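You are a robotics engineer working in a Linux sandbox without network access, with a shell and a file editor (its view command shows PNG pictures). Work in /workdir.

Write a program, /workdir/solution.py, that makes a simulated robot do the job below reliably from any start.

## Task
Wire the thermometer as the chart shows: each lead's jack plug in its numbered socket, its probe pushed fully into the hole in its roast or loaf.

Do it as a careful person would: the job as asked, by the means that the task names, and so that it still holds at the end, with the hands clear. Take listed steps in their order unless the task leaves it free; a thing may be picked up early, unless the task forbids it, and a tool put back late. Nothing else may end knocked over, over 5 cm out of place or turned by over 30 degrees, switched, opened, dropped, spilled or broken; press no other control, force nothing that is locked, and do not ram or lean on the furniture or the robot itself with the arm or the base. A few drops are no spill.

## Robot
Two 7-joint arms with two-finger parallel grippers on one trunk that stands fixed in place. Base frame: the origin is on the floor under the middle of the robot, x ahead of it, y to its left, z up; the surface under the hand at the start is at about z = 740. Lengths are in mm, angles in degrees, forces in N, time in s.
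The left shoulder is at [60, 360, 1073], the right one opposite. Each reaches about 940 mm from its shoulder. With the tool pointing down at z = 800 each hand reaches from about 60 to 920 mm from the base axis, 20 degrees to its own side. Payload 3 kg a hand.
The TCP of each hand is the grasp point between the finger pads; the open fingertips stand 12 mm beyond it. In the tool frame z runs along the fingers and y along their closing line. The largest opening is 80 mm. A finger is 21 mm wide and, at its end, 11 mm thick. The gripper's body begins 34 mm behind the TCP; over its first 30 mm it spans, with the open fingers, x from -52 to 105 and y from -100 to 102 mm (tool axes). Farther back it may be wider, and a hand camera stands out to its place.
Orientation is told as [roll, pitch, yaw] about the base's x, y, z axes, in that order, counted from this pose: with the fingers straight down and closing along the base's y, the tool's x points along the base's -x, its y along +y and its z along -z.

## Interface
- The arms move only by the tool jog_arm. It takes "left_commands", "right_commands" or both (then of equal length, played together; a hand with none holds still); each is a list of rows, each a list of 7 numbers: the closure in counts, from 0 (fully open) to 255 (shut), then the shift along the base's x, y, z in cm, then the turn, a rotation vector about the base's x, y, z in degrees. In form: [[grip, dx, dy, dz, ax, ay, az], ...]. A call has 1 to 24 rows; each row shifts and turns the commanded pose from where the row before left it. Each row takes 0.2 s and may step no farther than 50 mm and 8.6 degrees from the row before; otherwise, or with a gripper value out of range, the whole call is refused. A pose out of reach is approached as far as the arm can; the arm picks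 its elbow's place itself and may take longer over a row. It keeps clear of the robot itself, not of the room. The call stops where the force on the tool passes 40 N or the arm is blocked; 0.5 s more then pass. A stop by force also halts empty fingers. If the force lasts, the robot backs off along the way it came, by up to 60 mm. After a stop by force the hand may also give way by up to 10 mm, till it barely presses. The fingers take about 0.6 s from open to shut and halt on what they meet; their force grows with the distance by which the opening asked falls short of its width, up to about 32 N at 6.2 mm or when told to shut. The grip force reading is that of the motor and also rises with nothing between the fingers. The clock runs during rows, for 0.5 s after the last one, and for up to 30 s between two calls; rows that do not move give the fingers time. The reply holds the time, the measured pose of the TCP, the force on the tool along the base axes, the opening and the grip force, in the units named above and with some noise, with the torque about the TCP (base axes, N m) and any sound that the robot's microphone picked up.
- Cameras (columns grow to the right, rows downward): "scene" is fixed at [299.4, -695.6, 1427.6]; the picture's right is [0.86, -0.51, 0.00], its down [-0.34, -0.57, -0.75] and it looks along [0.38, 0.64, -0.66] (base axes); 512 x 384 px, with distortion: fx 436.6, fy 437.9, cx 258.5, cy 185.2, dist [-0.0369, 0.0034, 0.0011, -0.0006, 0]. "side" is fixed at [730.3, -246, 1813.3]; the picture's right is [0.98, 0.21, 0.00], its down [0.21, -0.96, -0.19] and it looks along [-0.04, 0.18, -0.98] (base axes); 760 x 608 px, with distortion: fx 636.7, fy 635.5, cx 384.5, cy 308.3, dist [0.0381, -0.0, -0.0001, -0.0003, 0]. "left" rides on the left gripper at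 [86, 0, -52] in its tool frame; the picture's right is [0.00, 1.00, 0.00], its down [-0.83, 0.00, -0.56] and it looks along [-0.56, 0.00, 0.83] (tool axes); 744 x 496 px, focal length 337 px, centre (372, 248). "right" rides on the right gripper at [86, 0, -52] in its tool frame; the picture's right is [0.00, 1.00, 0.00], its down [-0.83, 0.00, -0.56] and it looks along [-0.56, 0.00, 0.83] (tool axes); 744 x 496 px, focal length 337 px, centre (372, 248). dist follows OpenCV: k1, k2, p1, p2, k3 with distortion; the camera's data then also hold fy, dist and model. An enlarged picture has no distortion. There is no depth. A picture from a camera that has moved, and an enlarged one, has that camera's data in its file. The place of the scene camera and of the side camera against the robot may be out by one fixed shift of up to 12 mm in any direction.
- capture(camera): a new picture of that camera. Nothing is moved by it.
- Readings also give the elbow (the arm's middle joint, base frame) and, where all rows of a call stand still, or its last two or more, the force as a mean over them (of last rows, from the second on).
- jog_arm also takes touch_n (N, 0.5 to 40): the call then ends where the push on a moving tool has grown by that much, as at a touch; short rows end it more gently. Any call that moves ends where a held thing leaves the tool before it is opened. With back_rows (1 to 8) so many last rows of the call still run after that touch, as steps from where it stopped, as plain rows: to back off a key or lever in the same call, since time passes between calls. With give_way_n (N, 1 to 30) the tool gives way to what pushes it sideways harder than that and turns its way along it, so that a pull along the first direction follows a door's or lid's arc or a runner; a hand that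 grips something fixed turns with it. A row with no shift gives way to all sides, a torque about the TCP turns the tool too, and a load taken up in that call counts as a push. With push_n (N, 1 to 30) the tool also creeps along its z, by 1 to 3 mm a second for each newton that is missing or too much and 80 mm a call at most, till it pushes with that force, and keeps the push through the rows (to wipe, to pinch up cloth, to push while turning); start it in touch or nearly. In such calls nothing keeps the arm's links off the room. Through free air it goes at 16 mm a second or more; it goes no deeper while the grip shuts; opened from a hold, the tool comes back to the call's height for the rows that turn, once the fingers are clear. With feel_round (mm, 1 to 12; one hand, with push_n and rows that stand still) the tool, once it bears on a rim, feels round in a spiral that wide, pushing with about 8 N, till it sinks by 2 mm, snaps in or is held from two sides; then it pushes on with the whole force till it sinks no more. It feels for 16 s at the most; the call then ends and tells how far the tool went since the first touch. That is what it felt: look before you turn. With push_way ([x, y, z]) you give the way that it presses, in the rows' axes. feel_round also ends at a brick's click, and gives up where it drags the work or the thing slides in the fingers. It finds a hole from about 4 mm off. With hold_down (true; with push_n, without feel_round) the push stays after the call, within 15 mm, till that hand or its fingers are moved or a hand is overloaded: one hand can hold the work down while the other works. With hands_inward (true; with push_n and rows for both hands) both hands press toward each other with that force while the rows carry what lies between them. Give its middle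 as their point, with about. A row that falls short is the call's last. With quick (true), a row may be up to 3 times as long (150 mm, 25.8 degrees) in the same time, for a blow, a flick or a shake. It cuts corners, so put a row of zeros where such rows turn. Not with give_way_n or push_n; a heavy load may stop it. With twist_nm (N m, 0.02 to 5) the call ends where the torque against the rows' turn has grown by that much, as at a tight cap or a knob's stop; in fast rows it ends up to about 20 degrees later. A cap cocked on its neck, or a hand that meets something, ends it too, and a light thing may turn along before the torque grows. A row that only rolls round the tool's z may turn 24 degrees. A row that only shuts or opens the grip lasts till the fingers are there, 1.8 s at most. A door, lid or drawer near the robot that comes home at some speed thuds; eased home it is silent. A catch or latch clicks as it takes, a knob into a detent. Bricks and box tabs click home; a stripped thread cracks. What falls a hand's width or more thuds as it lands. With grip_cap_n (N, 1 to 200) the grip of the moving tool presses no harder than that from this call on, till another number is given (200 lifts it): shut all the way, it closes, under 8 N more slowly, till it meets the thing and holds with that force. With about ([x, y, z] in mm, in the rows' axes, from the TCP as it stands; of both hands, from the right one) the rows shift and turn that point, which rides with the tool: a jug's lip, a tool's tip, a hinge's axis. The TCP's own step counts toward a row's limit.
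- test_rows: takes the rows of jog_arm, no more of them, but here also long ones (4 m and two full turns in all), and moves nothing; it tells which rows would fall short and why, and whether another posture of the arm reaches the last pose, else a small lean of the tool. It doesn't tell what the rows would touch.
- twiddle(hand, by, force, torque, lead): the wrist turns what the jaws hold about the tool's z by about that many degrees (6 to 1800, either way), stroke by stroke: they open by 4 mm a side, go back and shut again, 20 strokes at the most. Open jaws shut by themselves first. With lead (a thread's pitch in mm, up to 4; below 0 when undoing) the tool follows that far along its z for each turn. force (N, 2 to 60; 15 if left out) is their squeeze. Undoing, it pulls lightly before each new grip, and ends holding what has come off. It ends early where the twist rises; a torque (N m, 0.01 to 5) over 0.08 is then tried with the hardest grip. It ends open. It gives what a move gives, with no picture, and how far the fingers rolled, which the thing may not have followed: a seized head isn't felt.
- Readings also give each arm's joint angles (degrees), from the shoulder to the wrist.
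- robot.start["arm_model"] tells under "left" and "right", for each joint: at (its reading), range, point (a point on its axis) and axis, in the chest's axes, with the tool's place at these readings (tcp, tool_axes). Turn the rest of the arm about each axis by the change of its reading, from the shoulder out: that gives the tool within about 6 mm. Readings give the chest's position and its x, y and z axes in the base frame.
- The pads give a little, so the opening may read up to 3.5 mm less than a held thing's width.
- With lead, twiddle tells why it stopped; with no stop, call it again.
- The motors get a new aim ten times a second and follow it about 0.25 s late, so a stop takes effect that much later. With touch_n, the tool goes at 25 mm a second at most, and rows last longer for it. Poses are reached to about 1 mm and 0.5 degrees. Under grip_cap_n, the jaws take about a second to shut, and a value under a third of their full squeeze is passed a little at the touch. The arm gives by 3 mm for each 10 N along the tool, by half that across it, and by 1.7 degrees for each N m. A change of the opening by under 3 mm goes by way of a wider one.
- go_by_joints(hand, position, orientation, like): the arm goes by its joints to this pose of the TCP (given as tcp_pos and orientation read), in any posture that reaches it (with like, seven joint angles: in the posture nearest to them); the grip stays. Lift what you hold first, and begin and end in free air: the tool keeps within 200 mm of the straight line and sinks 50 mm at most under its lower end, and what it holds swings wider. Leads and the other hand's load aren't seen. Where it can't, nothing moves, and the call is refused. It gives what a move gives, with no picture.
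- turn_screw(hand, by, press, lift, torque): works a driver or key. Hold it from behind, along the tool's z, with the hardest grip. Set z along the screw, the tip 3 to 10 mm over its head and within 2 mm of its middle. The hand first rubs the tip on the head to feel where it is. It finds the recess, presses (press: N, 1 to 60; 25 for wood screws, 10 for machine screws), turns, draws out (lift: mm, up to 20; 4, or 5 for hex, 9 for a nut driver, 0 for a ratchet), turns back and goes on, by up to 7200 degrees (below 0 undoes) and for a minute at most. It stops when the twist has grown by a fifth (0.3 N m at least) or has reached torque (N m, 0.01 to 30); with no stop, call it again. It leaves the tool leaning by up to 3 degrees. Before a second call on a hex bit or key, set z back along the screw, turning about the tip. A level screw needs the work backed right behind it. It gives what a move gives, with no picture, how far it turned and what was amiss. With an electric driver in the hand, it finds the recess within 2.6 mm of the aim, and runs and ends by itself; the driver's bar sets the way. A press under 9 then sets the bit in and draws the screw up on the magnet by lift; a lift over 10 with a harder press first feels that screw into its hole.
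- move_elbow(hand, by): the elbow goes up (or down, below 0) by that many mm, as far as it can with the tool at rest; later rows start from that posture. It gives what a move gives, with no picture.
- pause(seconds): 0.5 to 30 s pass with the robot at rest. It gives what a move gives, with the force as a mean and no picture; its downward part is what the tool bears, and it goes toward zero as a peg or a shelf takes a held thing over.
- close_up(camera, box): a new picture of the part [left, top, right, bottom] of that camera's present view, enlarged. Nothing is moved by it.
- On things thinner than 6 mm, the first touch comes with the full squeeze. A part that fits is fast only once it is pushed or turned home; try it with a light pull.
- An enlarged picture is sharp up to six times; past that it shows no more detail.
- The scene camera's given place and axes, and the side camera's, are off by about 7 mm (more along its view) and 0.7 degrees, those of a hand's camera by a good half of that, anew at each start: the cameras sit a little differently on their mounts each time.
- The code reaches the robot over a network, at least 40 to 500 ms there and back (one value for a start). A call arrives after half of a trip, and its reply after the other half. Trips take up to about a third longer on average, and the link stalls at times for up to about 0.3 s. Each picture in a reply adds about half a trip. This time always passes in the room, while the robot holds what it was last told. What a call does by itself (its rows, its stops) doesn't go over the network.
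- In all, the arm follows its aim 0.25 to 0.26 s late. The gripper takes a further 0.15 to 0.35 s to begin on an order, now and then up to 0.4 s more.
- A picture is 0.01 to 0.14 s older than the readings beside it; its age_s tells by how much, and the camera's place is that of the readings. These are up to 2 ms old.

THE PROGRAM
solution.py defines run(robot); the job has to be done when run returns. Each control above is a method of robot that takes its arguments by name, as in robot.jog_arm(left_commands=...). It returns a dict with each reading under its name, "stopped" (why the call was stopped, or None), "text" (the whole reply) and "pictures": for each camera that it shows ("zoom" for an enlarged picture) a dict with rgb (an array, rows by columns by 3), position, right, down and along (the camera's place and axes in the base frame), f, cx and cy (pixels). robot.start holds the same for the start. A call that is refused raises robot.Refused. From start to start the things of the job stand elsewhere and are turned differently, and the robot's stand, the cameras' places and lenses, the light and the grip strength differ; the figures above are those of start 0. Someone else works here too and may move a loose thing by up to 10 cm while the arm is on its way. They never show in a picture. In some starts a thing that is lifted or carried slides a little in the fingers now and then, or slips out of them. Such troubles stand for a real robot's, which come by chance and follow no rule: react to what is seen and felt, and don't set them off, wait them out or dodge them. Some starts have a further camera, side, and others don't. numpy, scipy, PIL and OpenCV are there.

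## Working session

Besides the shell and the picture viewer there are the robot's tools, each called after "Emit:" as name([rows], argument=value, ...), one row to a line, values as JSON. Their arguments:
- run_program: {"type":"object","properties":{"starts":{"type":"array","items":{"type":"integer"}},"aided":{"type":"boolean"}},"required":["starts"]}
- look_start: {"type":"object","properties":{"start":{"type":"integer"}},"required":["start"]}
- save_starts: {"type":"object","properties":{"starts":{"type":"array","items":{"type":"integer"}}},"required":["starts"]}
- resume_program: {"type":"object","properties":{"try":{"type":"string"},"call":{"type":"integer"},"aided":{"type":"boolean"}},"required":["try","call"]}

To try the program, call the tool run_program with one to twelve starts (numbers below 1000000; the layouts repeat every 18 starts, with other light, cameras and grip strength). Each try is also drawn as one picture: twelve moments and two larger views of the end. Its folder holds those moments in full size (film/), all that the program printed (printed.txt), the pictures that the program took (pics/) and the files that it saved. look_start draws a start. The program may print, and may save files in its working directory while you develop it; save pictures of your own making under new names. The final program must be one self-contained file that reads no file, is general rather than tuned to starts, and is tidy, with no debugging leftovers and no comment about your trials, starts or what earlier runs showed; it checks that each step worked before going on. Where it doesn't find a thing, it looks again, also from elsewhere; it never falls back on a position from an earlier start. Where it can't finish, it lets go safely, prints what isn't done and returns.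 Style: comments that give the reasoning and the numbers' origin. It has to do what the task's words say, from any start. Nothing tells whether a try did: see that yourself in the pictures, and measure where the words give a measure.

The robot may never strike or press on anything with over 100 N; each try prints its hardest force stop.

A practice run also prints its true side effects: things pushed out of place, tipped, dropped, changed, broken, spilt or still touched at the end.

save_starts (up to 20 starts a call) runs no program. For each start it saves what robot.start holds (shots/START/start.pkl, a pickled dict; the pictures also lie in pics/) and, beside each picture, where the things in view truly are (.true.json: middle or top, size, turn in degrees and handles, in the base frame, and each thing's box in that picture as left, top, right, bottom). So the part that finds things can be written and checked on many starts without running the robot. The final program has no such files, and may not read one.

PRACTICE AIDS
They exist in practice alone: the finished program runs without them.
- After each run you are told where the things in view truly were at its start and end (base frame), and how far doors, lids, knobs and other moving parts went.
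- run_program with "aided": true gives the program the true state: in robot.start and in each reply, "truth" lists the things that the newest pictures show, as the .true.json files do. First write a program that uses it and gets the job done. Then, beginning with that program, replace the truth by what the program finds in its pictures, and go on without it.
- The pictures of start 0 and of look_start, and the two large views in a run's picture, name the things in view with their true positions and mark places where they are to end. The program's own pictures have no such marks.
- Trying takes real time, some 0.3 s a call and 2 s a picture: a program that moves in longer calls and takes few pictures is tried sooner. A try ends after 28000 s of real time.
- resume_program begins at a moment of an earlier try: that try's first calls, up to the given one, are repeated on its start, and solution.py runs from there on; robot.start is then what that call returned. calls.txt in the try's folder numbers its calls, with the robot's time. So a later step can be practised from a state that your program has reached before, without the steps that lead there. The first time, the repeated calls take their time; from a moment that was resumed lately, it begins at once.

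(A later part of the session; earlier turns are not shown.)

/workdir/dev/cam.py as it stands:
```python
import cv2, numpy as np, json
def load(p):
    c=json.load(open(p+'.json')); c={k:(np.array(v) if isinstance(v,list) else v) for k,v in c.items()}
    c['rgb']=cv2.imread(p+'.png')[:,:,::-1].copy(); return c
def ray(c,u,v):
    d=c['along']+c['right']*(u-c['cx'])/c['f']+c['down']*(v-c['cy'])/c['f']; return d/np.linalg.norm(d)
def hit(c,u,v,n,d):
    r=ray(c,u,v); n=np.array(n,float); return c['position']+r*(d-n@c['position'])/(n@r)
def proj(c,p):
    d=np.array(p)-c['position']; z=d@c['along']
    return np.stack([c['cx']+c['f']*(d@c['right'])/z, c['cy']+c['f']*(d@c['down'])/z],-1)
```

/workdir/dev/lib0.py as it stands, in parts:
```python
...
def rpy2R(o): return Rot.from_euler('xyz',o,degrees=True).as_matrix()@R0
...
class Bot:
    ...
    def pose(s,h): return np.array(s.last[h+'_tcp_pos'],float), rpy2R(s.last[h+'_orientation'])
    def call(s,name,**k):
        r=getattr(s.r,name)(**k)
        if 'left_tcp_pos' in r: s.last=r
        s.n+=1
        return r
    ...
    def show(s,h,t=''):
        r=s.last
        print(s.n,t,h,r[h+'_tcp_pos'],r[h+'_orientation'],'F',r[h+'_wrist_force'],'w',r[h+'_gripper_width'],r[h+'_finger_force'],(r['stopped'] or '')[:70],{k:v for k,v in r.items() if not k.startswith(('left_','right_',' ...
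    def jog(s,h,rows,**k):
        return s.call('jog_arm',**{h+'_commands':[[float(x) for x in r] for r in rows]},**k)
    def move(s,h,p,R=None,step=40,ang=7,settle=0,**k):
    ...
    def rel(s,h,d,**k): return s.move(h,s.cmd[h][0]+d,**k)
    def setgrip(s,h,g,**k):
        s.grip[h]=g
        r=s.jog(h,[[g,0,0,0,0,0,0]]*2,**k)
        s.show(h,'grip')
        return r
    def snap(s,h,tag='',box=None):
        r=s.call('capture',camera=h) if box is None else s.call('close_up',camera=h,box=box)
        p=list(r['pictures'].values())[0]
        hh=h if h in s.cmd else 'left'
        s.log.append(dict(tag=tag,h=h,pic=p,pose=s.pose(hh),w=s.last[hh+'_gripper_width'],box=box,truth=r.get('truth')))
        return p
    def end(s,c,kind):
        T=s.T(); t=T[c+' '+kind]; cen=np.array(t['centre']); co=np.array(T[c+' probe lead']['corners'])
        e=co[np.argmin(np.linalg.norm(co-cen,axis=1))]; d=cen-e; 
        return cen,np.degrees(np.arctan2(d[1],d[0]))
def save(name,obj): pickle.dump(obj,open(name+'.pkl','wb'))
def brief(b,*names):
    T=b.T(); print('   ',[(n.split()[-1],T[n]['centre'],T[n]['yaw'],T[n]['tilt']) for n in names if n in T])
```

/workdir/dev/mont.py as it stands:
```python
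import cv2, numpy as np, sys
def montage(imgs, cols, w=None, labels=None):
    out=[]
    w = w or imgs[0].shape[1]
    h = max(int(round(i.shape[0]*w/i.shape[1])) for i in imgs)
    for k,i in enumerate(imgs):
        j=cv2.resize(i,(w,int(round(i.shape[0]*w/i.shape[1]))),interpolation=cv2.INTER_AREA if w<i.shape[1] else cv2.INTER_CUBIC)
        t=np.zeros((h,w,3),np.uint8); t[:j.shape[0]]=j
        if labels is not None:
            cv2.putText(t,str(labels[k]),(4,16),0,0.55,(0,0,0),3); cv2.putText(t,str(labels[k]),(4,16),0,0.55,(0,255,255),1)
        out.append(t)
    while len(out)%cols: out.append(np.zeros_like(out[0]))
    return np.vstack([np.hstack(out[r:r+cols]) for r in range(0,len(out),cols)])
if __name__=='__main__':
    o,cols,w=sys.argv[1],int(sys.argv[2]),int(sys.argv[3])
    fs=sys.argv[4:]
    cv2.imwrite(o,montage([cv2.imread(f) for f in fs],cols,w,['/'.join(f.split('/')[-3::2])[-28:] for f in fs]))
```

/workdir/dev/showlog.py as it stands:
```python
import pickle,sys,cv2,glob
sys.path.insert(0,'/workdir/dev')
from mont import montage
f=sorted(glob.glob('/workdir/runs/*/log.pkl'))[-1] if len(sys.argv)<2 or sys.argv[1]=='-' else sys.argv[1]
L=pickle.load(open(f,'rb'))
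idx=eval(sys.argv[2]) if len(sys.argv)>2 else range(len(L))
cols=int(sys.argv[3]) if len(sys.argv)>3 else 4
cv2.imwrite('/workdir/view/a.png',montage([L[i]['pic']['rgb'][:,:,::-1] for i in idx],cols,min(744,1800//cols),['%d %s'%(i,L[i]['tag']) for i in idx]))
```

Emit:
resume_program(try="015_start3", call=27, aided=true)

```text
start 3: the program ran to its end; ended at 49 s after 16 calls; force stops 0; side effects: th unit is still touched; th red lead jack is still touched; picture: runs/016_start3/film.png
truly, at the start (base frame, mm): blue probe lead middle [646.0, -23.0, 742.0]; blue jack plug middle [640.0, 248.0, 746.0], turned -177.0 degrees; blue probe middle [654.0, -319.0, 747.0], turned 1.0 degrees; yellow probe lead middle [595.0, 62.0, 742.0]; yellow jack plug middle [583.0, -209.0, 746.0], turned 179.0 degrees; yellow probe middle [610.0, 358.0, 747.0], turned -4.0 degrees; green probe lead middle [689.0, 56.0, 742.0]; green jack plug middle [680.0, -215.0, 746.0], turned 180.0 degrees; green probe middle [699.0, 352.0, 747.0], turned -3.0 degrees; red probe lead middle [563.0, -19.0, 742.0]; red jack plug middle [577.0, 251.0, 746.0], turned 179.0 degrees; red probe middle [548.0, -315.0, 747.0], turned -4.0 degrees; bread loaf middle [842.0, 208.0, 794.0], turned -86.0 degrees; beef roast middle [826.0, 348.0, 786.0], turned -86.0 degrees; grey thermometer middle [813.0, 10.0, 804.0], turned -90.0 degrees; pork roast middle [856.0, -191.0, 782.0], turned -91.0 degrees
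truly, at the end (base frame, mm): blue probe lead middle [646.0, -23.0, 742.0]; blue jack plug middle [640.0, 248.0, 746.0], turned -177.0 degrees; blue probe middle [654.0, -319.0, 747.0], turned 1.0 degrees; yellow probe lead middle [595.0, 62.0, 742.0]; yellow jack plug middle [583.0, -209.0, 746.0], turned 179.0 degrees; yellow probe middle [610.0, 358.0, 747.0], turned -4.0 degrees; green probe lead middle [689.0, 56.0, 742.0]; green jack plug middle [680.0, -215.0, 746.0], turned 180.0 degrees; green probe middle [699.0, 352.0, 747.0], turned -3.0 degrees; red probe lead middle [558.0, -86.0, 751.0]; red jack plug middle [745.0, -47.0, 788.0], turned -33.0 degrees; red probe middle [556.0, -314.0, 748.0], turned -167.0 degrees; grey thermometer middle [813.0, 10.0, 804.0], turned -90.0 degrees; pork roast middle [856.0, -191.0, 782.0], turned -91.0 degrees; roasting tin middle [858.0, -261.0, 749.0], turned -91.0 degrees; bread loaf middle [842.0, 208.0, 794.0], turned -86.0 degrees
3 move [724.8 -48.9 796.8] left [727.0, -48.6, 797.2] [-0.3, -22.2, 0.2] F [-0.7, 0.6, 0.7] w 10.9 23.9  
 [-1.25, 0.62, 0.3]
    [('plug', [739.0, -48.0, 787.0], -60.0, 90), ('thermometer', [813.0, 10.0, 804.0], -90.0, 0)]
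5 move [727.  -47.9 797.4] left [727.3, -48.4, 797.3] [-0.3, -22.2, 0.2] F [0.3, 0.8, 0.6] w 10.9 22.8  
 [-1.68, 0.73, 0.74]
    [('plug', [739.0, -48.0, 787.0], -60.0, 90), ('thermometer', [813.0, 10.0, 804.0], -90.0, 0)]
7 move [727.3 -47.7 797.5] left [728.9, -46.3, 795.7] [-0.3, -22.3, 0.2] F [-0.7, 1.0, 0.8] w 10.9 23.1  
 [-0.91, -0.34, 0.98]
    [('plug', [741.0, -47.0, 788.0], -40.0, 90), ('thermometer', [813.0, 10.0, 804.0], -90.0, 0)]
9 move [728.9 -45.6 795.9] left [727.5, -47.4, 796.3] [-0.3, -22.1, -0.1] F [-1.7, -3.1, -0.2] w 10.9 22.7  
 [-0.82, -2.02, 0.16]
    [('plug', [742.0, -47.0, 788.0], -51.0, 90), ('thermometer', [813.0, 10.0, 804.0], -90.0, 0)]
time: 41.9
left_tcp_pos: [727.5, -47.4, 796.3]
left_orientation: [-0.3, -22.1, -0.1]
left_wrist_force: [-1.7, -3.1, -0.2]
left_mean force: [-0.82, -2.02, 0.16]
left_torque: [-0.03, -0.02, -0.09]
left_gripper_width: 10.9
left_finger_force: 22.7
left_joint angles: [41.4, 56.4, -11.7, 80.2, -6.6, 25.9, 41.9]
left_elbow: [300.9, 170.7, 1178.7]
right_tcp_pos: [419.1, -479.0, 1001.9]
right_orientation: [0.0, 0.0, 0.0]
right_wrist_force: [0.1, 0.1, -0.7]
right_mean force: [-0.05, -0.24, -0.32]
right_torque: [0.01, 0.01, 0.0]
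right_gripper_width: 79.9
right_finger_force: 0.1
right_joint angles: [-2.2, -25.6, -16.6, 154.8, -9.2, 50.2, -11.3]
right_elbow: [-7.4, -380.5, 1391.7]
left joints allow a turn about the tool's z of: [280.0, -100.0]
chest position: [-0.0, 0.3, 1073.3]
chest axes: [[1.0, 0.0, 0.0], [0.0, 1.0, 0.0001], [0.0, -0.0001, 1.0]]
11 move [727.5 -47.4 796.3] left [729.7, -47.3, 797.1] [-0.3, -22.0, 0.1] F [-2.4, -1.0, -0.7] w 10.9 23.5  
[-2.37, -1.18, 0.09]
    [('plug', [743.0, -47.0, 788.0], -52.0, 90), ('thermometer', [813.0, 10.0, 804.0], -90.0, 0)]
13 move [729.7 -47.3 797.1] left [730.9, -47.3, 796.8] [-0.3, -22.0, 0.1] F [-2.1, -1.0, -0.5] w 10.9 23.8  
[-1.66, -1.69, -0.41]
    [('plug', [745.0, -47.0, 788.0], -51.0, 90), ('thermometer', [813.0, 10.0, 804.0], -90.0, 0)]
15 move [730.9 -47.3 796.8] left [731.1, -47.2, 796.7] [-0.3, -22.4, 0.1] F [-1.3, -2.2, -2.2] w 10.9 23.5  
[-2.57, -1.88, -0.54]
    [('plug', [745.0, -47.0, 788.0], -33.0, 91), ('thermometer', [813.0, 10.0, 804.0], -90.0, 0)]
```

```bash
cd /workdir && cat > dev/e14.py <<'EOF'
def run(robot):
    b=Bot(robot); h='left'; TH=22
    b.call('pause',seconds=.5); b.cmd[h]=b.pose(h); b.grip[h]=255
    Z=[250,300,494,463]
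    N=('red jack plug','grey thermometer')
    b.snap(h,'start',Z)
    r=b.jog(h,[[255,0,0,0,0,0,0]]*4,grip_cap_n=2); b.show(h,'cap'); brief(b,*N)
    for i in range(4):
        r=b.jog(h,[[255,0,0,0,0,-1,0]]*4+[[255,0,0,0,0,0,0]]*3,about=[2,0,-9]); b.show(h,'pivot'); print(b.last.get('left_mean force')); b.snap(h,'pivot',Z); brief(b,*N)
    r=b.jog(h,[[255,0,0,0,0,0,0]]*4,grip_cap_n=200); b.show(h,'cap'); brief(b,*N)
    b.snap(h,'tight',Z)
    for i in range(12):
        r=b.jog(h,[[255,.1,0,0,0,0,0]]+[[255,0,0,0,0,0,0]]*3); b.show(h,'push'); print(b.last.get('left_mean force')); brief(b,*N)
        if r.get('heard'): break
    b.snap(h,'in',Z)
    b.cmd[h]=b.pose(h)
    b.setgrip(h,180); b.snap(h,'open',Z); brief(b,*N)
    b.rel(h,[-20,0,40]); b.snap(h,'away'); brief(b,*N)
    save('log',b.log)
EOF
cat dev/lib0.py dev/e14.py > solution.py
```

```text
(no output)
```

Emit:
resume_program(try="016_start3", call=42, aided=true)

```text
start 3: the program ran to its end; ended at 80 s after 26 calls; force stops 0; side effects: none; picture: runs/017_start3/film.png
truly, at the start (base frame, mm): blue probe lead middle [646.0, -23.0, 742.0]; blue jack plug middle [640.0, 248.0, 746.0], turned -177.0 degrees; blue probe middle [654.0, -319.0, 747.0], turned 1.0 degrees; yellow probe lead middle [595.0, 62.0, 742.0]; yellow jack plug middle [583.0, -209.0, 746.0], turned 179.0 degrees; yellow probe middle [610.0, 358.0, 747.0], turned -4.0 degrees; green probe lead middle [689.0, 56.0, 742.0]; green jack plug middle [680.0, -215.0, 746.0], turned 180.0 degrees; green probe middle [699.0, 352.0, 747.0], turned -3.0 degrees; red probe lead middle [563.0, -19.0, 742.0]; red jack plug middle [577.0, 251.0, 746.0], turned 179.0 degrees; red probe middle [548.0, -315.0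, 747.0], turned -4.0 degrees; bread loaf middle [842.0, 208.0, 794.0], turned -86.0 degrees; beef roast middle [826.0, 348.0, 786.0], turned -86.0 degrees; grey thermometer middle [813.0, 10.0, 804.0], turned -90.0 degrees; pork roast middle [856.0, -191.0, 782.0], turned -91.0 degrees
truly, at the end (base frame, mm): blue probe lead middle [646.0, -23.0, 742.0]; blue jack plug middle [640.0, 248.0, 746.0], turned -177.0 degrees; blue probe middle [654.0, -319.0, 747.0], turned 1.0 degrees; yellow probe lead middle [595.0, 62.0, 742.0]; yellow jack plug middle [583.0, -209.0, 746.0], turned 179.0 degrees; yellow probe middle [610.0, 358.0, 747.0], turned -4.0 degrees; green probe lead middle [689.0, 56.0, 742.0]; green jack plug middle [680.0, -215.0, 746.0], turned 180.0 degrees; green probe middle [699.0, 352.0, 747.0], turned -3.0 degrees; red probe lead middle [561.0, -87.0, 751.0]; red jack plug middle [751.0, -48.0, 788.0], turned -46.0 degrees; red probe middle [556.0, -314.0, 748.0], turned -166.0 degrees; grey thermometer middle [813.0, 10.0, 804.0], turned -90.0 degrees; pork roast middle [856.0, -191.0, 782.0], turned -91.0 degrees; roasting tin middle [858.0, -261.0, 749.0], turned -91.0 degrees; bread loaf middle [842.0, 208.0, 794.0], turned -86.0 degrees
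10.0, 92), ('thermometer', [813.0, 10.0, 804.0], -90.0, 0)]
10 pivot left [729.7, -46.7, 797.1] [-0.3, -37.9, 0.1] F [-1.1, -0.9, -0.2] w 11.9 2.4  
[-0.06, -0.77, -0.11]
    [('plug', [745.0, -47.0, 787.0], -25.0, 92), ('thermometer', [813.0, 10.0, 804.0], -90.0, 0)]
12 cap left [729.7, -46.7, 797.2] [-0.3, -37.9, 0.1] F [-0.5, -0.1, 0.1] w 11.2 23.2  
    [('plug', [745.0, -47.0, 787.0], -32.0, 92), ('thermometer', [813.0, 10.0, 804.0], -90.0, 0)]
14 push left [730.2, -46.7, 797.1] [-0.3, -37.9, 0.1] F [-1.7, -0.8, -0.2] w 11.1 23.3  
[-1.11, 0.09, 0.03]
    [('plug', [745.0, -47.0, 787.0], -32.0, 92), ('thermometer', [813.0, 10.0, 804.0], -90.0, 0)]
15 push left [731.1, -45.2, 798.0] [-0.3, -37.9, 0.1] F [-4.5, 0.5, 0.7] w 11.1 22.7  
[-3.2, 0.44, 0.72]
    [('plug', [746.0, -47.0, 787.0], -31.0, 92), ('thermometer', [813.0, 10.0, 804.0], -90.0, 0)]
16 push left [731.4, -46.6, 797.5] [-0.3, -37.8, 0.0] F [-5.3, 0.1, 0.1] w 11.1 22.9  
[-4.95, 0.22, 0.5]
    [('plug', [747.0, -47.0, 787.0], -31.0, 92), ('thermometer', [813.0, 10.0, 804.0], -90.0, 0)]
17 push left [732.6, -46.9, 796.6] [-0.2, -37.8, 0.1] F [-6.9, 0.8, 0.4] w 11.1 23.3  
[-6.82, 0.83, 0.5]
    [('plug', [747.0, -47.0, 787.0], -31.0, 92), ('thermometer', [813.0, 10.0, 804.0], -90.0, 0)]
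18 push left [732.5, -46.7, 797.6] [-0.2, -37.8, 0.0] F [-6.2, 0.2, 0.3] w 11.1 23.6  
[-6.77, 1.03, 0.48]
    [('plug', [748.0, -47.0, 787.0], -35.0, 92), ('thermometer', [813.0, 10.0, 804.0], -90.0, 0)]
19 push left [733.8, -47.5, 797.4] [-0.3, -37.9, 0.0] F [-6.3, -0.5, 2.4] w 11.1 23.0  
[-6.79, 0.27, 1.46]
    [('plug', [750.0, -47.0, 787.0], -33.0, 92), ('thermometer', [813.0, 10.0, 804.0], -90.0, 0)]
20 push left [734.1, -46.9, 797.0] [-0.3, -37.9, 0.1] F [-6.9, 1.2, 2.8] w 11.1 22.9  
[-6.6, 0.78, 1.56]
    [('plug', [750.0, -47.0, 787.0], -32.0, 92), ('thermometer', [813.0, 10.0, 804.0], -90.0, 0)]
21 push left [735.6, -46.9, 797.4] [-0.3, -37.9, 0.1] F [-6.1, 0.4, 1.7] w 11.1 23.6  {'heard': 'snap'}
[-6.65, 0.94, 1.58]
    [('plug', [751.0, -47.0, 787.0], -31.0, 92), ('thermometer', [813.0, 10.0, 804.0], -90.0, 0)]
23 grip left [735.6, -46.8, 797.3] [-0.3, -37.9, 0.1] F [-0.4, 0.6, 0.0] w 24.0 0.1  
    [('plug', [751.0, -48.0, 788.0], -46.0, 91), ('thermometer', [813.0, 10.0, 804.0], -90.0, 0)]
25 move [715.6 -46.9 837.4] left [716.3, -47.2, 836.4] [-0.3, -37.9, 0.1] F [-0.3, -0.8, -0.1] w 24.0 0.1  
    [('plug', [751.0, -48.0, 788.0], -46.0, 91), ('thermometer', [813.0, 10.0, 804.0], -90.0, 0)]
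```

```bash
cd /workdir && cat > dev/e15.py <<'EOF'
def top(b,h,x,y):
    b.move(h,[x-20,y,900],rpy2R([0,10,0])); b.snap(h,'top')
def run(robot):
    b=Bot(robot)
    Z=[250,300,494,463]
    b.last=dict(b.last,truth=b.call('capture',camera='scene')['truth']+b.call('capture',camera='left')['truth']+b.call('capture',camera='right')['truth'])
    c,yaw=b.end('green','probe'); c2,yaw2=b.end('green','jack plug')
    h='left'; N=('green probe','beef roast','roasting tin')
    top(b,h,690,330)
    u=np.array([np.cos(np.radians(yaw)),np.sin(np.radians(yaw)),0])
    p=c-u*52+[10,0,0]; p[2]=755
    b.grip[h]=250
    b.move(h,p+[0,0,60],rpy2R([0,-25,4])); b.move(h,p+[0,0,15]); b.snap(h,'above')
    b.move(h,p+[0,0,-6],touch_n=3,step=1.5); b.rel(h,[0,0,1]); b.snap(h,'down'); brief(b,*N)
    for i in range(3):
        b.rel(h,[-20,0,0],step=5); b.snap(h,'rake'); brief(b,*N)
    b.rel(h,[3,0,40])
    top(b,h,690,330)
    h='right'; N=('green jack plug','pork roast')
    top(b,h,690,-215)
    u=np.array([np.cos(np.radians(yaw2)),np.sin(np.radians(yaw2)),0])
    p=c2-u*3; p[2]=755
    b.grip[h]=100
    b.move(h,p+[0,0,60],rpy2R([0,-15,yaw2+50])); b.move(h,p+[0,0,10]); b.snap(h,'above')
    b.move(h,p+[0,0,-6],touch_n=3,step=1.5); b.rel(h,[0,0,4.5]); b.snap(h,'down'); brief(b,*N)
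    b.setgrip(h,255); b.snap(h,'grip',Z); brief(b,*N)
    b.rel(h,[0,0,30]); b.snap(h,'lift',Z); brief(b,*N)
    b.move(h,[620,-120,790],rpy2R([0,-15,0])); b.snap(h,'moved',Z); brief(b,*N)
    b.move(h,[620,-120,758],step=10); b.setgrip(h,170); b.snap(h,'released',Z); brief(b,*N)
    b.rel(h,[0,0,30]); b.snap(h,'released',Z); brief(b,*N)
    top(b,h,690,-215)
    save('log',b.log)
EOF
cat dev/lib0.py dev/e15.py > solution.py
```

```text
(no output)
```

Emit:
run_program(starts=[3], aided=true)

```text
start 3: the program ran to its end; ended at 43 s after 41 calls; force stops 0; side effects: none; picture: runs/018_start3/film.png
truly, at the start (base frame, mm): blue probe lead middle [646.0, -23.0, 742.0]; blue jack plug middle [640.0, 248.0, 746.0], turned -177.0 degrees; blue probe middle [654.0, -319.0, 747.0], turned 1.0 degrees; yellow probe lead middle [595.0, 62.0, 742.0]; yellow jack plug middle [583.0, -209.0, 746.0], turned 179.0 degrees; yellow probe middle [610.0, 358.0, 747.0], turned -4.0 degrees; green probe lead middle [689.0, 56.0, 742.0]; green jack plug middle [680.0, -215.0, 746.0], turned 180.0 degrees; green probe middle [699.0, 352.0, 747.0], turned -3.0 degrees; red probe lead middle [563.0, -19.0, 742.0]; red jack plug middle [577.0, 251.0, 746.0], turned 179.0 degrees; red probe middle [548.0, -315.0, 747.0], turned -4.0 degrees; bread loaf middle [842.0, 208.0, 794.0], turned -86.0 degrees; beef roast middle [826.0, 348.0, 786.0], turned -86.0 degrees; grey thermometer middle [813.0, 10.0, 804.0], turned -90.0 degrees; pork roast middle [856.0, -191.0, 782.0], turned -91.0 degrees
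truly, at the end (base frame, mm): blue probe lead middle [644.0, -23.0, 742.0]; blue jack plug middle [640.0, 248.0, 747.0], turned -179.0 degrees; blue probe middle [655.0, -319.0, 748.0], turned -177.0 degrees; yellow probe lead middle [595.0, 62.0, 742.0]; yellow jack plug middle [583.0, -209.0, 746.0], turned 179.0 degrees; yellow probe middle [610.0, 358.0, 747.0], turned -4.0 degrees; green probe lead middle [675.0, 40.0, 742.0]; green jack plug middle [688.0, -222.0, 747.0], turned -153.0 degrees; green probe middle [699.0, 334.0, 748.0], turned 178.0 degrees; red probe lead middle [563.0, -19.0, 742.0]; red jack plug middle [577.0, 251.0, 746.0], turned 179.0 degrees; red probe middle [548.0, -315.0, 747.0], turned -4.0 degrees; beef roast middle [826.0, 348.0, 786.0], turned -86.0 degrees; pork roast middle [856.0, -191.0, 782.0], turned -91.0 degrees; roasting tin middle [835.0, 278.0, 749.0], turned -86.0 degrees; bread loaf middle [842.0, 208.0, 794.0], turned -86.0 degrees
] left [667.0, 300.7, 770.0] [-0.1, -25.1, 3.9] F [0.6, -0.8, 0.0] w 2.4 0.1  
    [('probe', [699.0, 352.0, 747.0], -8.0, 90), ('roast', [826.0, 348.0, 786.0], -86.0, 0), ('tin', [835.0, 278.0, 749.0], -86.0, 0)]
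16 move [644.6 300.1 769.9] left [644.9, 300.1, 768.9] [-0.2, -25.0, 4.0] F [0.2, 0.2, 0.7] w 2.4 0.0  
    [('probe', [699.0, 352.0, 747.0], -8.0, 90), ('roast', [826.0, 348.0, 786.0], -86.0, 0), ('tin', [835.0, 278.0, 749.0], -86.0, 0)]
18 move [647.6 300.1 809.9] left [646.8, 299.8, 809.4] [-0.2, -25.0, 4.0] F [-0.7, 0.0, 0.5] w 2.4 0.0  
19 move [670. 330. 900.] left [669.1, 330.3, 901.7] [0.0, 9.9, 0.0] F [0.1, 0.3, 0.6] w 2.4 0.1  
21 move [ 670. -215.  900.] right [670.7, -214.1, 901.6] [0.0, 10.4, 0.1] F [0.2, 0.3, 1.1] w 79.9 0.0  
23 move [ 680. -212.  815.] right [681.0, -211.3, 815.6] [0.0, -15.0, -40.0] F [1.5, 0.5, -0.4] w 49.2 0.1  
24 move [ 680. -212.  765.] right [682.3, -213.1, 767.6] [-0.1, -14.8, -40.1] F [-0.3, 1.2, 1.2] w 49.2 0.1  
26 move [ 680. -212.  749.] right [681.3, -213.1, 756.4] [-0.1, -14.8, -40.1] F [-1.0, 1.1, 0.8] w 49.2 0.1 stopped in row 9 (right hand): the force on the tool changed by as muc 
27 move [ 681.3 -213.1  760.9] right [681.1, -212.1, 758.6] [-0.1, -14.9, -40.1] F [1.0, 0.7, 0.5] w 49.2 0.1  
    [('plug', [680.0, -215.0, 746.0], 180.0, 90), ('roast', [856.0, -191.0, 782.0], -91.0, 0)]
29 grip right [682.7, -212.0, 762.7] [0.1, -14.8, -40.1] F [0.0, -0.1, 5.2] w 9.5 23.0  
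    [('plug', [687.0, -219.0, 746.0], -137.0, 90), ('roast', [856.0, -191.0, 782.0], -91.0, 0)]
31 move [ 681.3 -213.1  790.9] right [680.7, -212.2, 786.5] [-0.1, -14.8, -39.9] F [-0.1, 0.1, 0.2] w 0.0 17.7 stopped in row 1 (right hand): the held thing left the tool; the comma 
    [('plug', [688.0, -222.0, 747.0], -153.0, 90), ('roast', [856.0, -191.0, 782.0], -91.0, 0)]
33 move [ 620. -120.  790.] right [619.7, -117.0, 788.4] [0.1, -15.3, -0.1] F [0.8, 0.3, 0.9] w 0.0 17.9  
    [('plug', [688.0, -222.0, 747.0], -153.0, 90)]
35 move [ 620. -120.  758.] right [618.3, -119.6, 757.8] [0.1, -15.2, -0.4] F [0.6, 0.2, 0.1] w 0.0 18.4  
36 grip right [618.3, -119.6, 757.9] [0.1, -15.2, -0.4] F [-0.9, -0.7, 0.0] w 27.2 0.0  
    [('plug', [688.0, -222.0, 747.0], -153.0, 90)]
38 move [ 620. -120.  788.] right [616.9, -119.5, 787.5] [0.1, -15.2, -0.4] F [0.2, -0.5, 0.9] w 27.2 0.1  
    [('plug', [688.0, -222.0, 747.0], -153.0, 90)]
40 move [ 670. -215.  900.] right [668.4, -214.5, 900.9] [0.4, 9.7, 0.2] F [0.1, -0.5, 0.9] w 27.2 0.0
```

```bash
cd /workdir && python3 dev/showlog.py - "range(len(L))" 4
```

```text
(no output)
```

View /workdir/view/a.png

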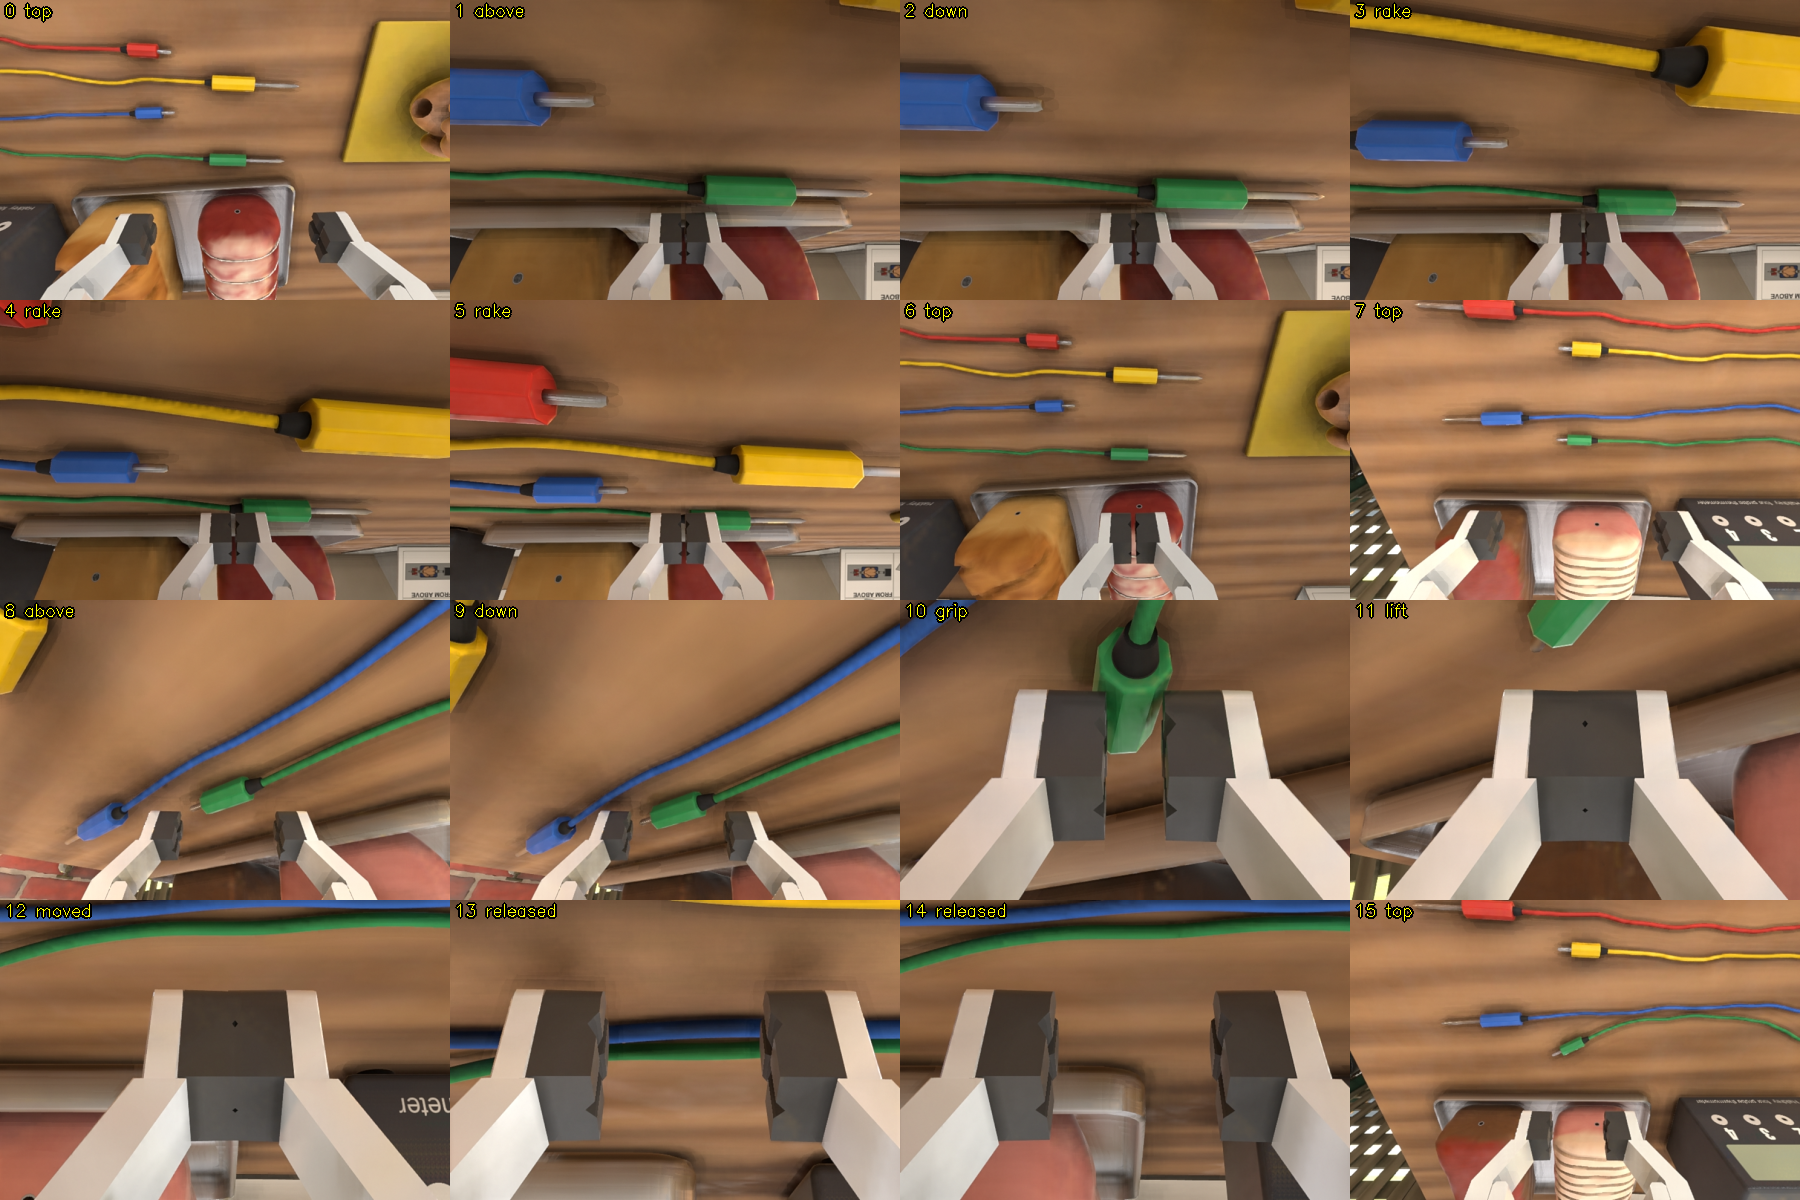

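```bash
cd /workdir && head -12 runs/018_start3/printed.txt; grep -n "" runs/018_start3/calls.txt | sed -n 5,12p | cut -c1-300; python3 - <<'EOF'
import pickle
L=pickle.load(open('runs/018_start3/log.pkl','rb'))
print(L[2]['pose'])
EOF
```

```text
4 move [670. 330. 900.] left [663.3, 332.1, 902.6] [-0.1, 10.4, 0.1] F [-0.3, -0.3, -0.6] w 80.1 0.1  
6 move [706.9 300.  815. ] left [704.7, 300.4, 816.4] [-0.1, -25.1, 3.9] F [-0.7, 0.2, 0.0] w 2.4 0.0  
7 move [706.9 300.  770. ] left [704.8, 298.8, 770.8] [0.0, -25.0, 4.0] F [-0.3, 0.1, 0.4] w 2.4 0.0  
9 move [706.9 300.  749. ] left [704.6, 300.1, 768.9] [-0.1, -25.0, 3.9] F [0.9, 0.4, 0.3] w 2.4 0.1 stopped in row 3 (left hand): the force on the tool changed by as much 
10 move [704.6 300.1 769.9] left [704.6, 300.1, 768.9] [-0.1, -25.0, 3.9] F [-0.3, 0.1, 0.2] w 2.4 0.1  
    [('probe', [699.0, 352.0, 747.0], 178.0, 90), ('roast', [826.0, 348.0, 786.0], -86.0, 0), ('tin', [835.0, 278.0, 749.0], -86.0, 0)]
12 move [684.6 300.1 769.9] left [685.5, 301.5, 770.7] [-0.1, -25.1, 3.9] F [0.0, -0.7, 0.0] w 2.4 0.0  
    [('probe', [699.0, 352.0, 747.0], -8.0, 90), ('roast', [826.0, 348.0, 786.0], -86.0, 0), ('tin', [835.0, 278.0, 749.0], -86.0, 0)]
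14 move [664.6 300.1 769.9] left [667.0, 300.7, 770.0] [-0.1, -25.1, 3.9] F [0.6, -0.8, 0.0] w 2.4 0.1  
    [('probe', [699.0, 352.0, 747.0], -8.0, 90), ('roast', [826.0, 348.0, 786.0], -86.0, 0), ('tin', [835.0, 278.0, 749.0], -86.0, 0)]
16 move [644.6 300.1 769.9] left [644.9, 300.1, 768.9] [-0.2, -25.0, 4.0] F [0.2, 0.2, 0.7] w 2.4 0.0  
    [('probe', [699.0, 352.0, 747.0], -8.0, 90), ('roast', [826.0, 348.0, 786.0], -86.0, 0), ('tin', [835.0, 278.0, 749.0], -86.0, 0)]
5:5 3.3 s capture
6:6 5.7 s jog_arm
7:7 6.9 s jog_arm
8:8 7.1 s capture
9:9 8.6 s jog_arm
10:10 9.5 s jog_arm
11:11 9.8 s capture
12:12 11.5 s jog_arm
(array([704.6, 300.1, 768.9]), array([[-0.90420903, -0.06727929,  0.42175766],
       [-0.06164279,  0.99773293,  0.02700317],
       [-0.42261826, -0.0015818 , -0.90630641]]))
```

```bash
cd /workdir && cat > dev/e16.py <<'EOF'
def top(b,h,x,y):
    b.move(h,[x-60,y,900],rpy2R([0,10,0])); b.snap(h,'top')
def down(b,h,z):
    for i in range(4):
        p=b.cmd[h][0].copy(); p[2]=z-4
        b.move(h,p,touch_n=4,step=1.5)
        if b.pose(h)[0][2]<z+2: break
def run(robot):
    b=Bot(robot)
    b.last=dict(b.last,truth=b.call('capture',camera='scene')['truth']+b.call('capture',camera='left')['truth']+b.call('capture',camera='right')['truth'])
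    E=[b.end('green','probe'),b.end('green','jack plug')]
    for h,(c,yaw),back,N in zip(('left','right'),E,(52,27),(('green probe','beef roast','roasting tin'),('green jack plug','pork roast'))):
        top(b,h,690,c[1])
        u=np.array([np.cos(np.radians(yaw)),np.sin(np.radians(yaw)),0])
        p=c-u*back+[11,0,0]; p[2]=755
        b.grip[h]=250
        b.move(h,p+[0,0,60],rpy2R([0,-22,0])); b.move(h,p+[0,0,12],step=15,settle=2)
        down(b,h,755); b.rel(h,[0,0,1]); b.snap(h,'down'); brief(b,*N)
        for i in range(2):
            b.rel(h,[-30,0,0],step=5); b.snap(h,'rake'); brief(b,*N)
        b.rel(h,[3,0,40])
        top(b,h,690,c[1]); brief(b,*N)
    save('log',b.log)
EOF
cat dev/lib0.py dev/e16.py > solution.py
```

```text
(no output)
```

Emit:
run_program(starts=[3], aided=true)

```text
start 3: the program ran to its end; ended at 40 s after 34 calls; force stops 0; side effects: none; picture: runs/019_start3/film.png
truly, at the start (base frame, mm): blue probe lead middle [646.0, -23.0, 742.0]; blue jack plug middle [640.0, 248.0, 746.0], turned -177.0 degrees; blue probe middle [654.0, -319.0, 747.0], turned 1.0 degrees; yellow probe lead middle [595.0, 62.0, 742.0]; yellow jack plug middle [583.0, -209.0, 746.0], turned 179.0 degrees; yellow probe middle [610.0, 358.0, 747.0], turned -4.0 degrees; green probe lead middle [689.0, 56.0, 742.0]; green jack plug middle [680.0, -215.0, 746.0], turned 180.0 degrees; green probe middle [699.0, 352.0, 747.0], turned -3.0 degrees; red probe lead middle [563.0, -19.0, 742.0]; red jack plug middle [577.0, 251.0, 746.0], turned 179.0 degrees; red probe middle [548.0, -315.0, 747.0], turned -4.0 degrees; bread loaf middle [842.0, 208.0, 794.0], turned -86.0 degrees; beef roast middle [826.0, 348.0, 786.0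], turned -86.0 degrees; grey thermometer middle [813.0, 10.0, 804.0], turned -90.0 degrees; pork roast middle [856.0, -191.0, 782.0], turned -91.0 degrees
truly, at the end (base frame, mm): blue probe lead middle [632.0, -24.0, 742.0]; blue jack plug middle [639.0, 246.0, 747.0], turned 2.0 degrees; blue probe middle [649.0, -312.0, 748.0], turned -155.0 degrees; yellow probe lead middle [595.0, 62.0, 742.0]; yellow jack plug middle [583.0, -209.0, 746.0], turned 179.0 degrees; yellow probe middle [610.0, 358.0, 747.0], turned -4.0 degrees; green probe lead middle [660.0, 54.0, 744.0]; green jack plug middle [620.0, -213.0, 747.0], turned -179.0 degrees; green probe middle [675.0, 349.0, 748.0], turned 0.0 degrees; red probe lead middle [563.0, -19.0, 742.0]; red jack plug middle [577.0, 251.0, 746.0], turned 179.0 degrees; red probe middle [548.0, -315.0, 747.0], turned -4.0 degrees; beef roast middle [826.0, 348.0, 786.0], turned -86.0 degrees; small trussed chicken middle [628.0, 574.0, 785.0], turned -90.0 degrees; pork roast middle [856.0, -191.0, 782.0], turned -91.0 degrees; roasting tin middle [835.0, 278.0, 749.0], turned -86.0 degrees
anged by as much 
12 move [708.8 300.3 764.4] left [708.5, 300.5, 763.7] [0.1, -21.7, 0.0] F [-0.8, 0.2, -0.4] w 2.4 0.0  
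    [('probe', [698.0, 352.0, 747.0], -2.0, 90), ('roast', [826.0, 348.0, 786.0], -86.0, 0), ('tin', [835.0, 278.0, 749.0], -86.0, 0)]
14 move [678.8 300.3 764.4] left [677.1, 300.9, 766.9] [0.2, -21.8, 0.0] F [-0.6, -0.2, 3.7] w 2.6 0.3  
    [('probe', [681.0, 352.0, 747.0], -1.0, 90), ('roast', [826.0, 348.0, 786.0], -86.0, 0), ('tin', [835.0, 278.0, 749.0], -86.0, 0)]
16 move [648.8 300.3 764.4] left [647.5, 300.2, 765.4] [0.1, -21.8, 0.0] F [-0.2, -0.8, -0.4] w 2.1 0.0  
    [('probe', [675.0, 353.0, 747.0], 0.0, 90), ('roast', [826.0, 348.0, 786.0], -86.0, 0), ('tin', [835.0, 278.0, 749.0], -86.0, 0)]
18 move [651.8 300.3 804.4] left [648.8, 301.2, 803.1] [0.1, -21.8, 0.0] F [0.6, -0.9, 0.1] w 2.1 0.0  
19 move [630. 352. 900.] left [625.6, 353.1, 901.1] [-0.1, 9.8, -0.2] F [0.6, -1.5, 0.6] w 2.1 0.1  
    [('probe', [675.0, 353.0, 747.0], 0.0, 90), ('roast', [826.0, 348.0, 786.0], -86.0, 0), ('tin', [835.0, 278.0, 749.0], -86.0, 0)]
21 move [ 630. -215.  900.] right [632.3, -216.6, 903.4] [0.1, 9.9, 0.0] F [-0.3, 0.4, 0.4] w 79.9 0.0  
23 move [ 691. -188.  815.] right [692.6, -189.0, 813.4] [0.1, -21.9, -0.5] F [0.1, 0.8, 1.4] w 1.6 0.0  
24 move [ 691. -188.  767.] right [691.3, -186.9, 766.9] [0.1, -22.0, -0.3] F [0.3, -0.6, 0.5] w 1.6 0.0  
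25 move [ 691. -188.  751.] right [692.3, -187.2, 754.0] [0.1, -22.0, -0.3] F [-0.2, -0.2, -0.1] w 1.7 0.2 stopped in row 10 (right hand): the force on the tool changed by as mu 
26 move [ 692.3 -187.2  755. ] right [691.6, -186.5, 757.5] [0.2, -22.0, -0.3] F [0.1, 0.0, -0.3] w 1.6 0.0  
    [('plug', [664.0, -215.0, 747.0], 177.0, 90), ('roast', [856.0, -191.0, 782.0], -91.0, 0)]
28 move [ 662.3 -187.2  755. ] right [662.5, -185.4, 756.7] [0.0, -22.1, -0.2] F [2.7, 0.4, 2.5] w 1.6 0.1  
    [('plug', [650.0, -214.0, 746.0], -180.0, 91), ('roast', [856.0, -191.0, 782.0], -91.0, 0)]
30 move [ 632.3 -187.2  755. ] right [633.1, -188.0, 757.4] [0.0, -22.0, -0.3] F [0.3, -0.6, 0.4] w 1.6 0.0  
    [('plug', [619.0, -213.0, 747.0], -179.0, 93), ('roast', [856.0, -191.0, 782.0], -91.0, 0)]
32 move [ 635.3 -187.2  795. ] right [635.9, -188.6, 798.3] [0.0, -22.0, -0.3] F [0.3, -0.9, 0.4] w 1.6 0.1  
33 move [ 630. -215.  900.] right [629.7, -216.8, 900.8] [0.1, 9.9, 0.4] F [0.4, -0.1, 0.4] w 1.6 0.1  
    [('plug', [620.0, -213.0, 747.0], -179.0, 93), ('roast', [856.0, -191.0, 782.0], -91.0, 0)]
```

```bash
cd /workdir && python3 dev/showlog.py - "range(len(L))" 3
```

```text
(no output)
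```

View /workdir/view/a.png

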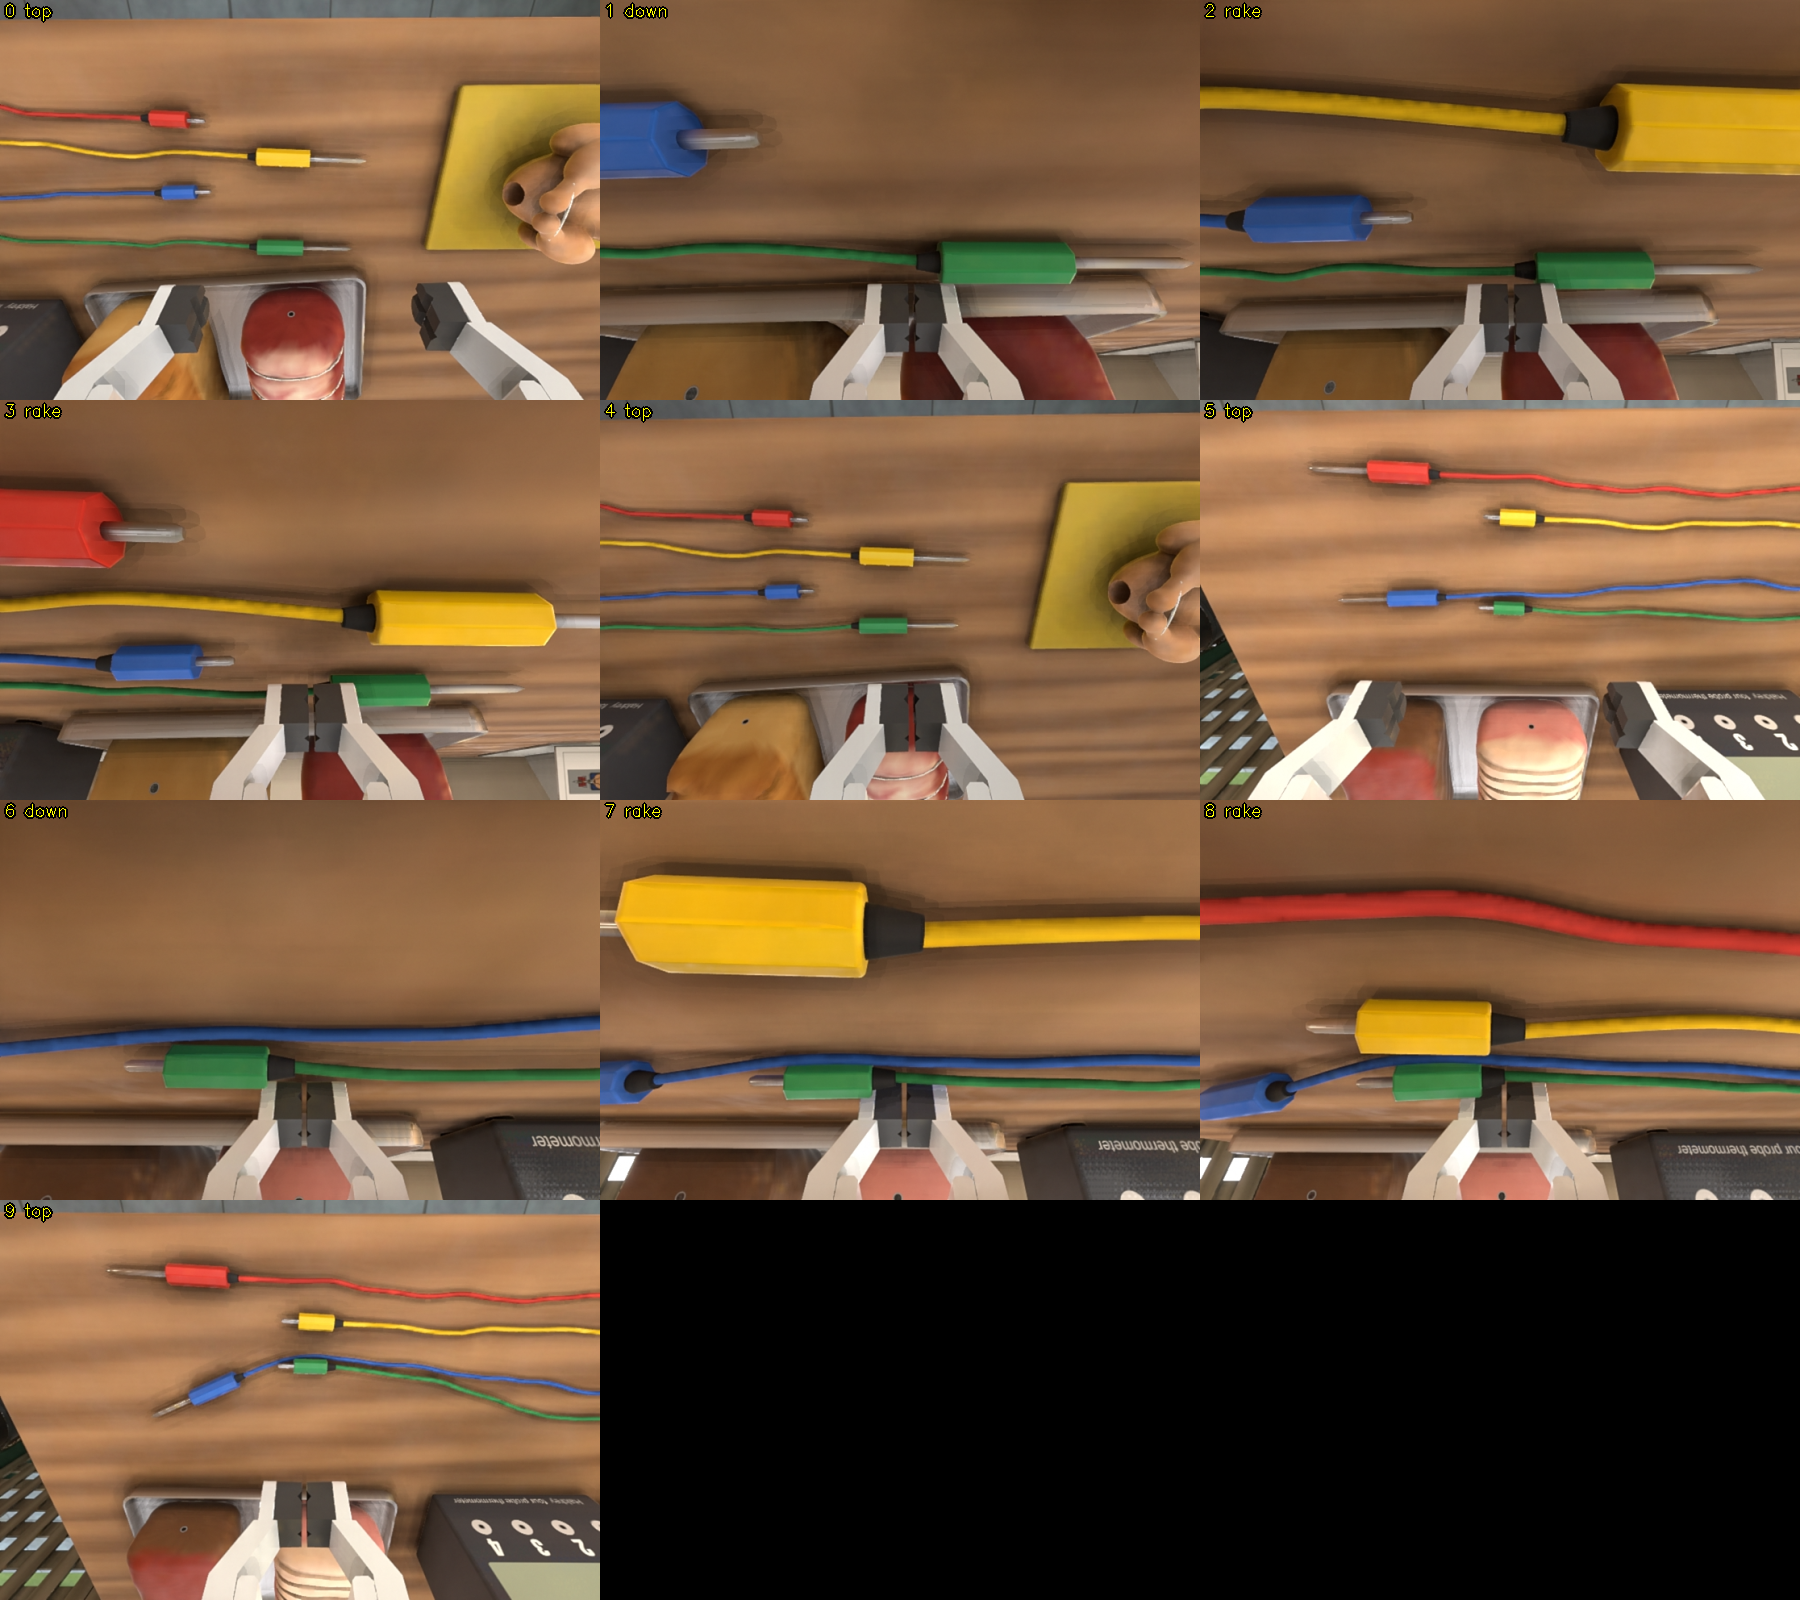

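```bash
cd /workdir && cat > dev/ortho0.py <<'EOF'
import sys,pickle,cv2,numpy as np
sys.path.insert(0,'dev')
from cam import *
from mont import montage
out=[]
for i in range(18):
    X,Y=np.meshgrid(np.arange(800,490,-1.),np.arange(560,-560,-1.),indexing='ij')
    P=np.stack([X,Y,X*0+744],-1)
    best=np.full(X.shape,1e9); img=np.zeros(X.shape+(3,),np.uint8)
    for j in (i,i+18):
      s=pickle.load(open(f'shots/{j}/start.pkl','rb'))
      for h in ('left','right'):
        c=s['pictures'][h]; c={k:np.array(v) for k,v in c.items()}
        uv=proj(c,P).astype(np.float32); w=cv2.remap(c['rgb'],uv[...,0],uv[...,1],cv2.INTER_LINEAR)
        d=np.abs(Y-c['position'][1])+(j>17)*1000; d[(uv[...,0]<0)|(uv[...,0]>743)|(uv[...,1]<0)|(uv[...,1]>495)]=2e9
        m=d<best; img[m]=w[m]; best[m]=d[m]
    out.append(img[:,:,::-1])
cv2.imwrite('view/a.png',montage(out,2,900,list(range(18))))
EOF
python3 dev/ortho0.py
```

```text
(no output)
```

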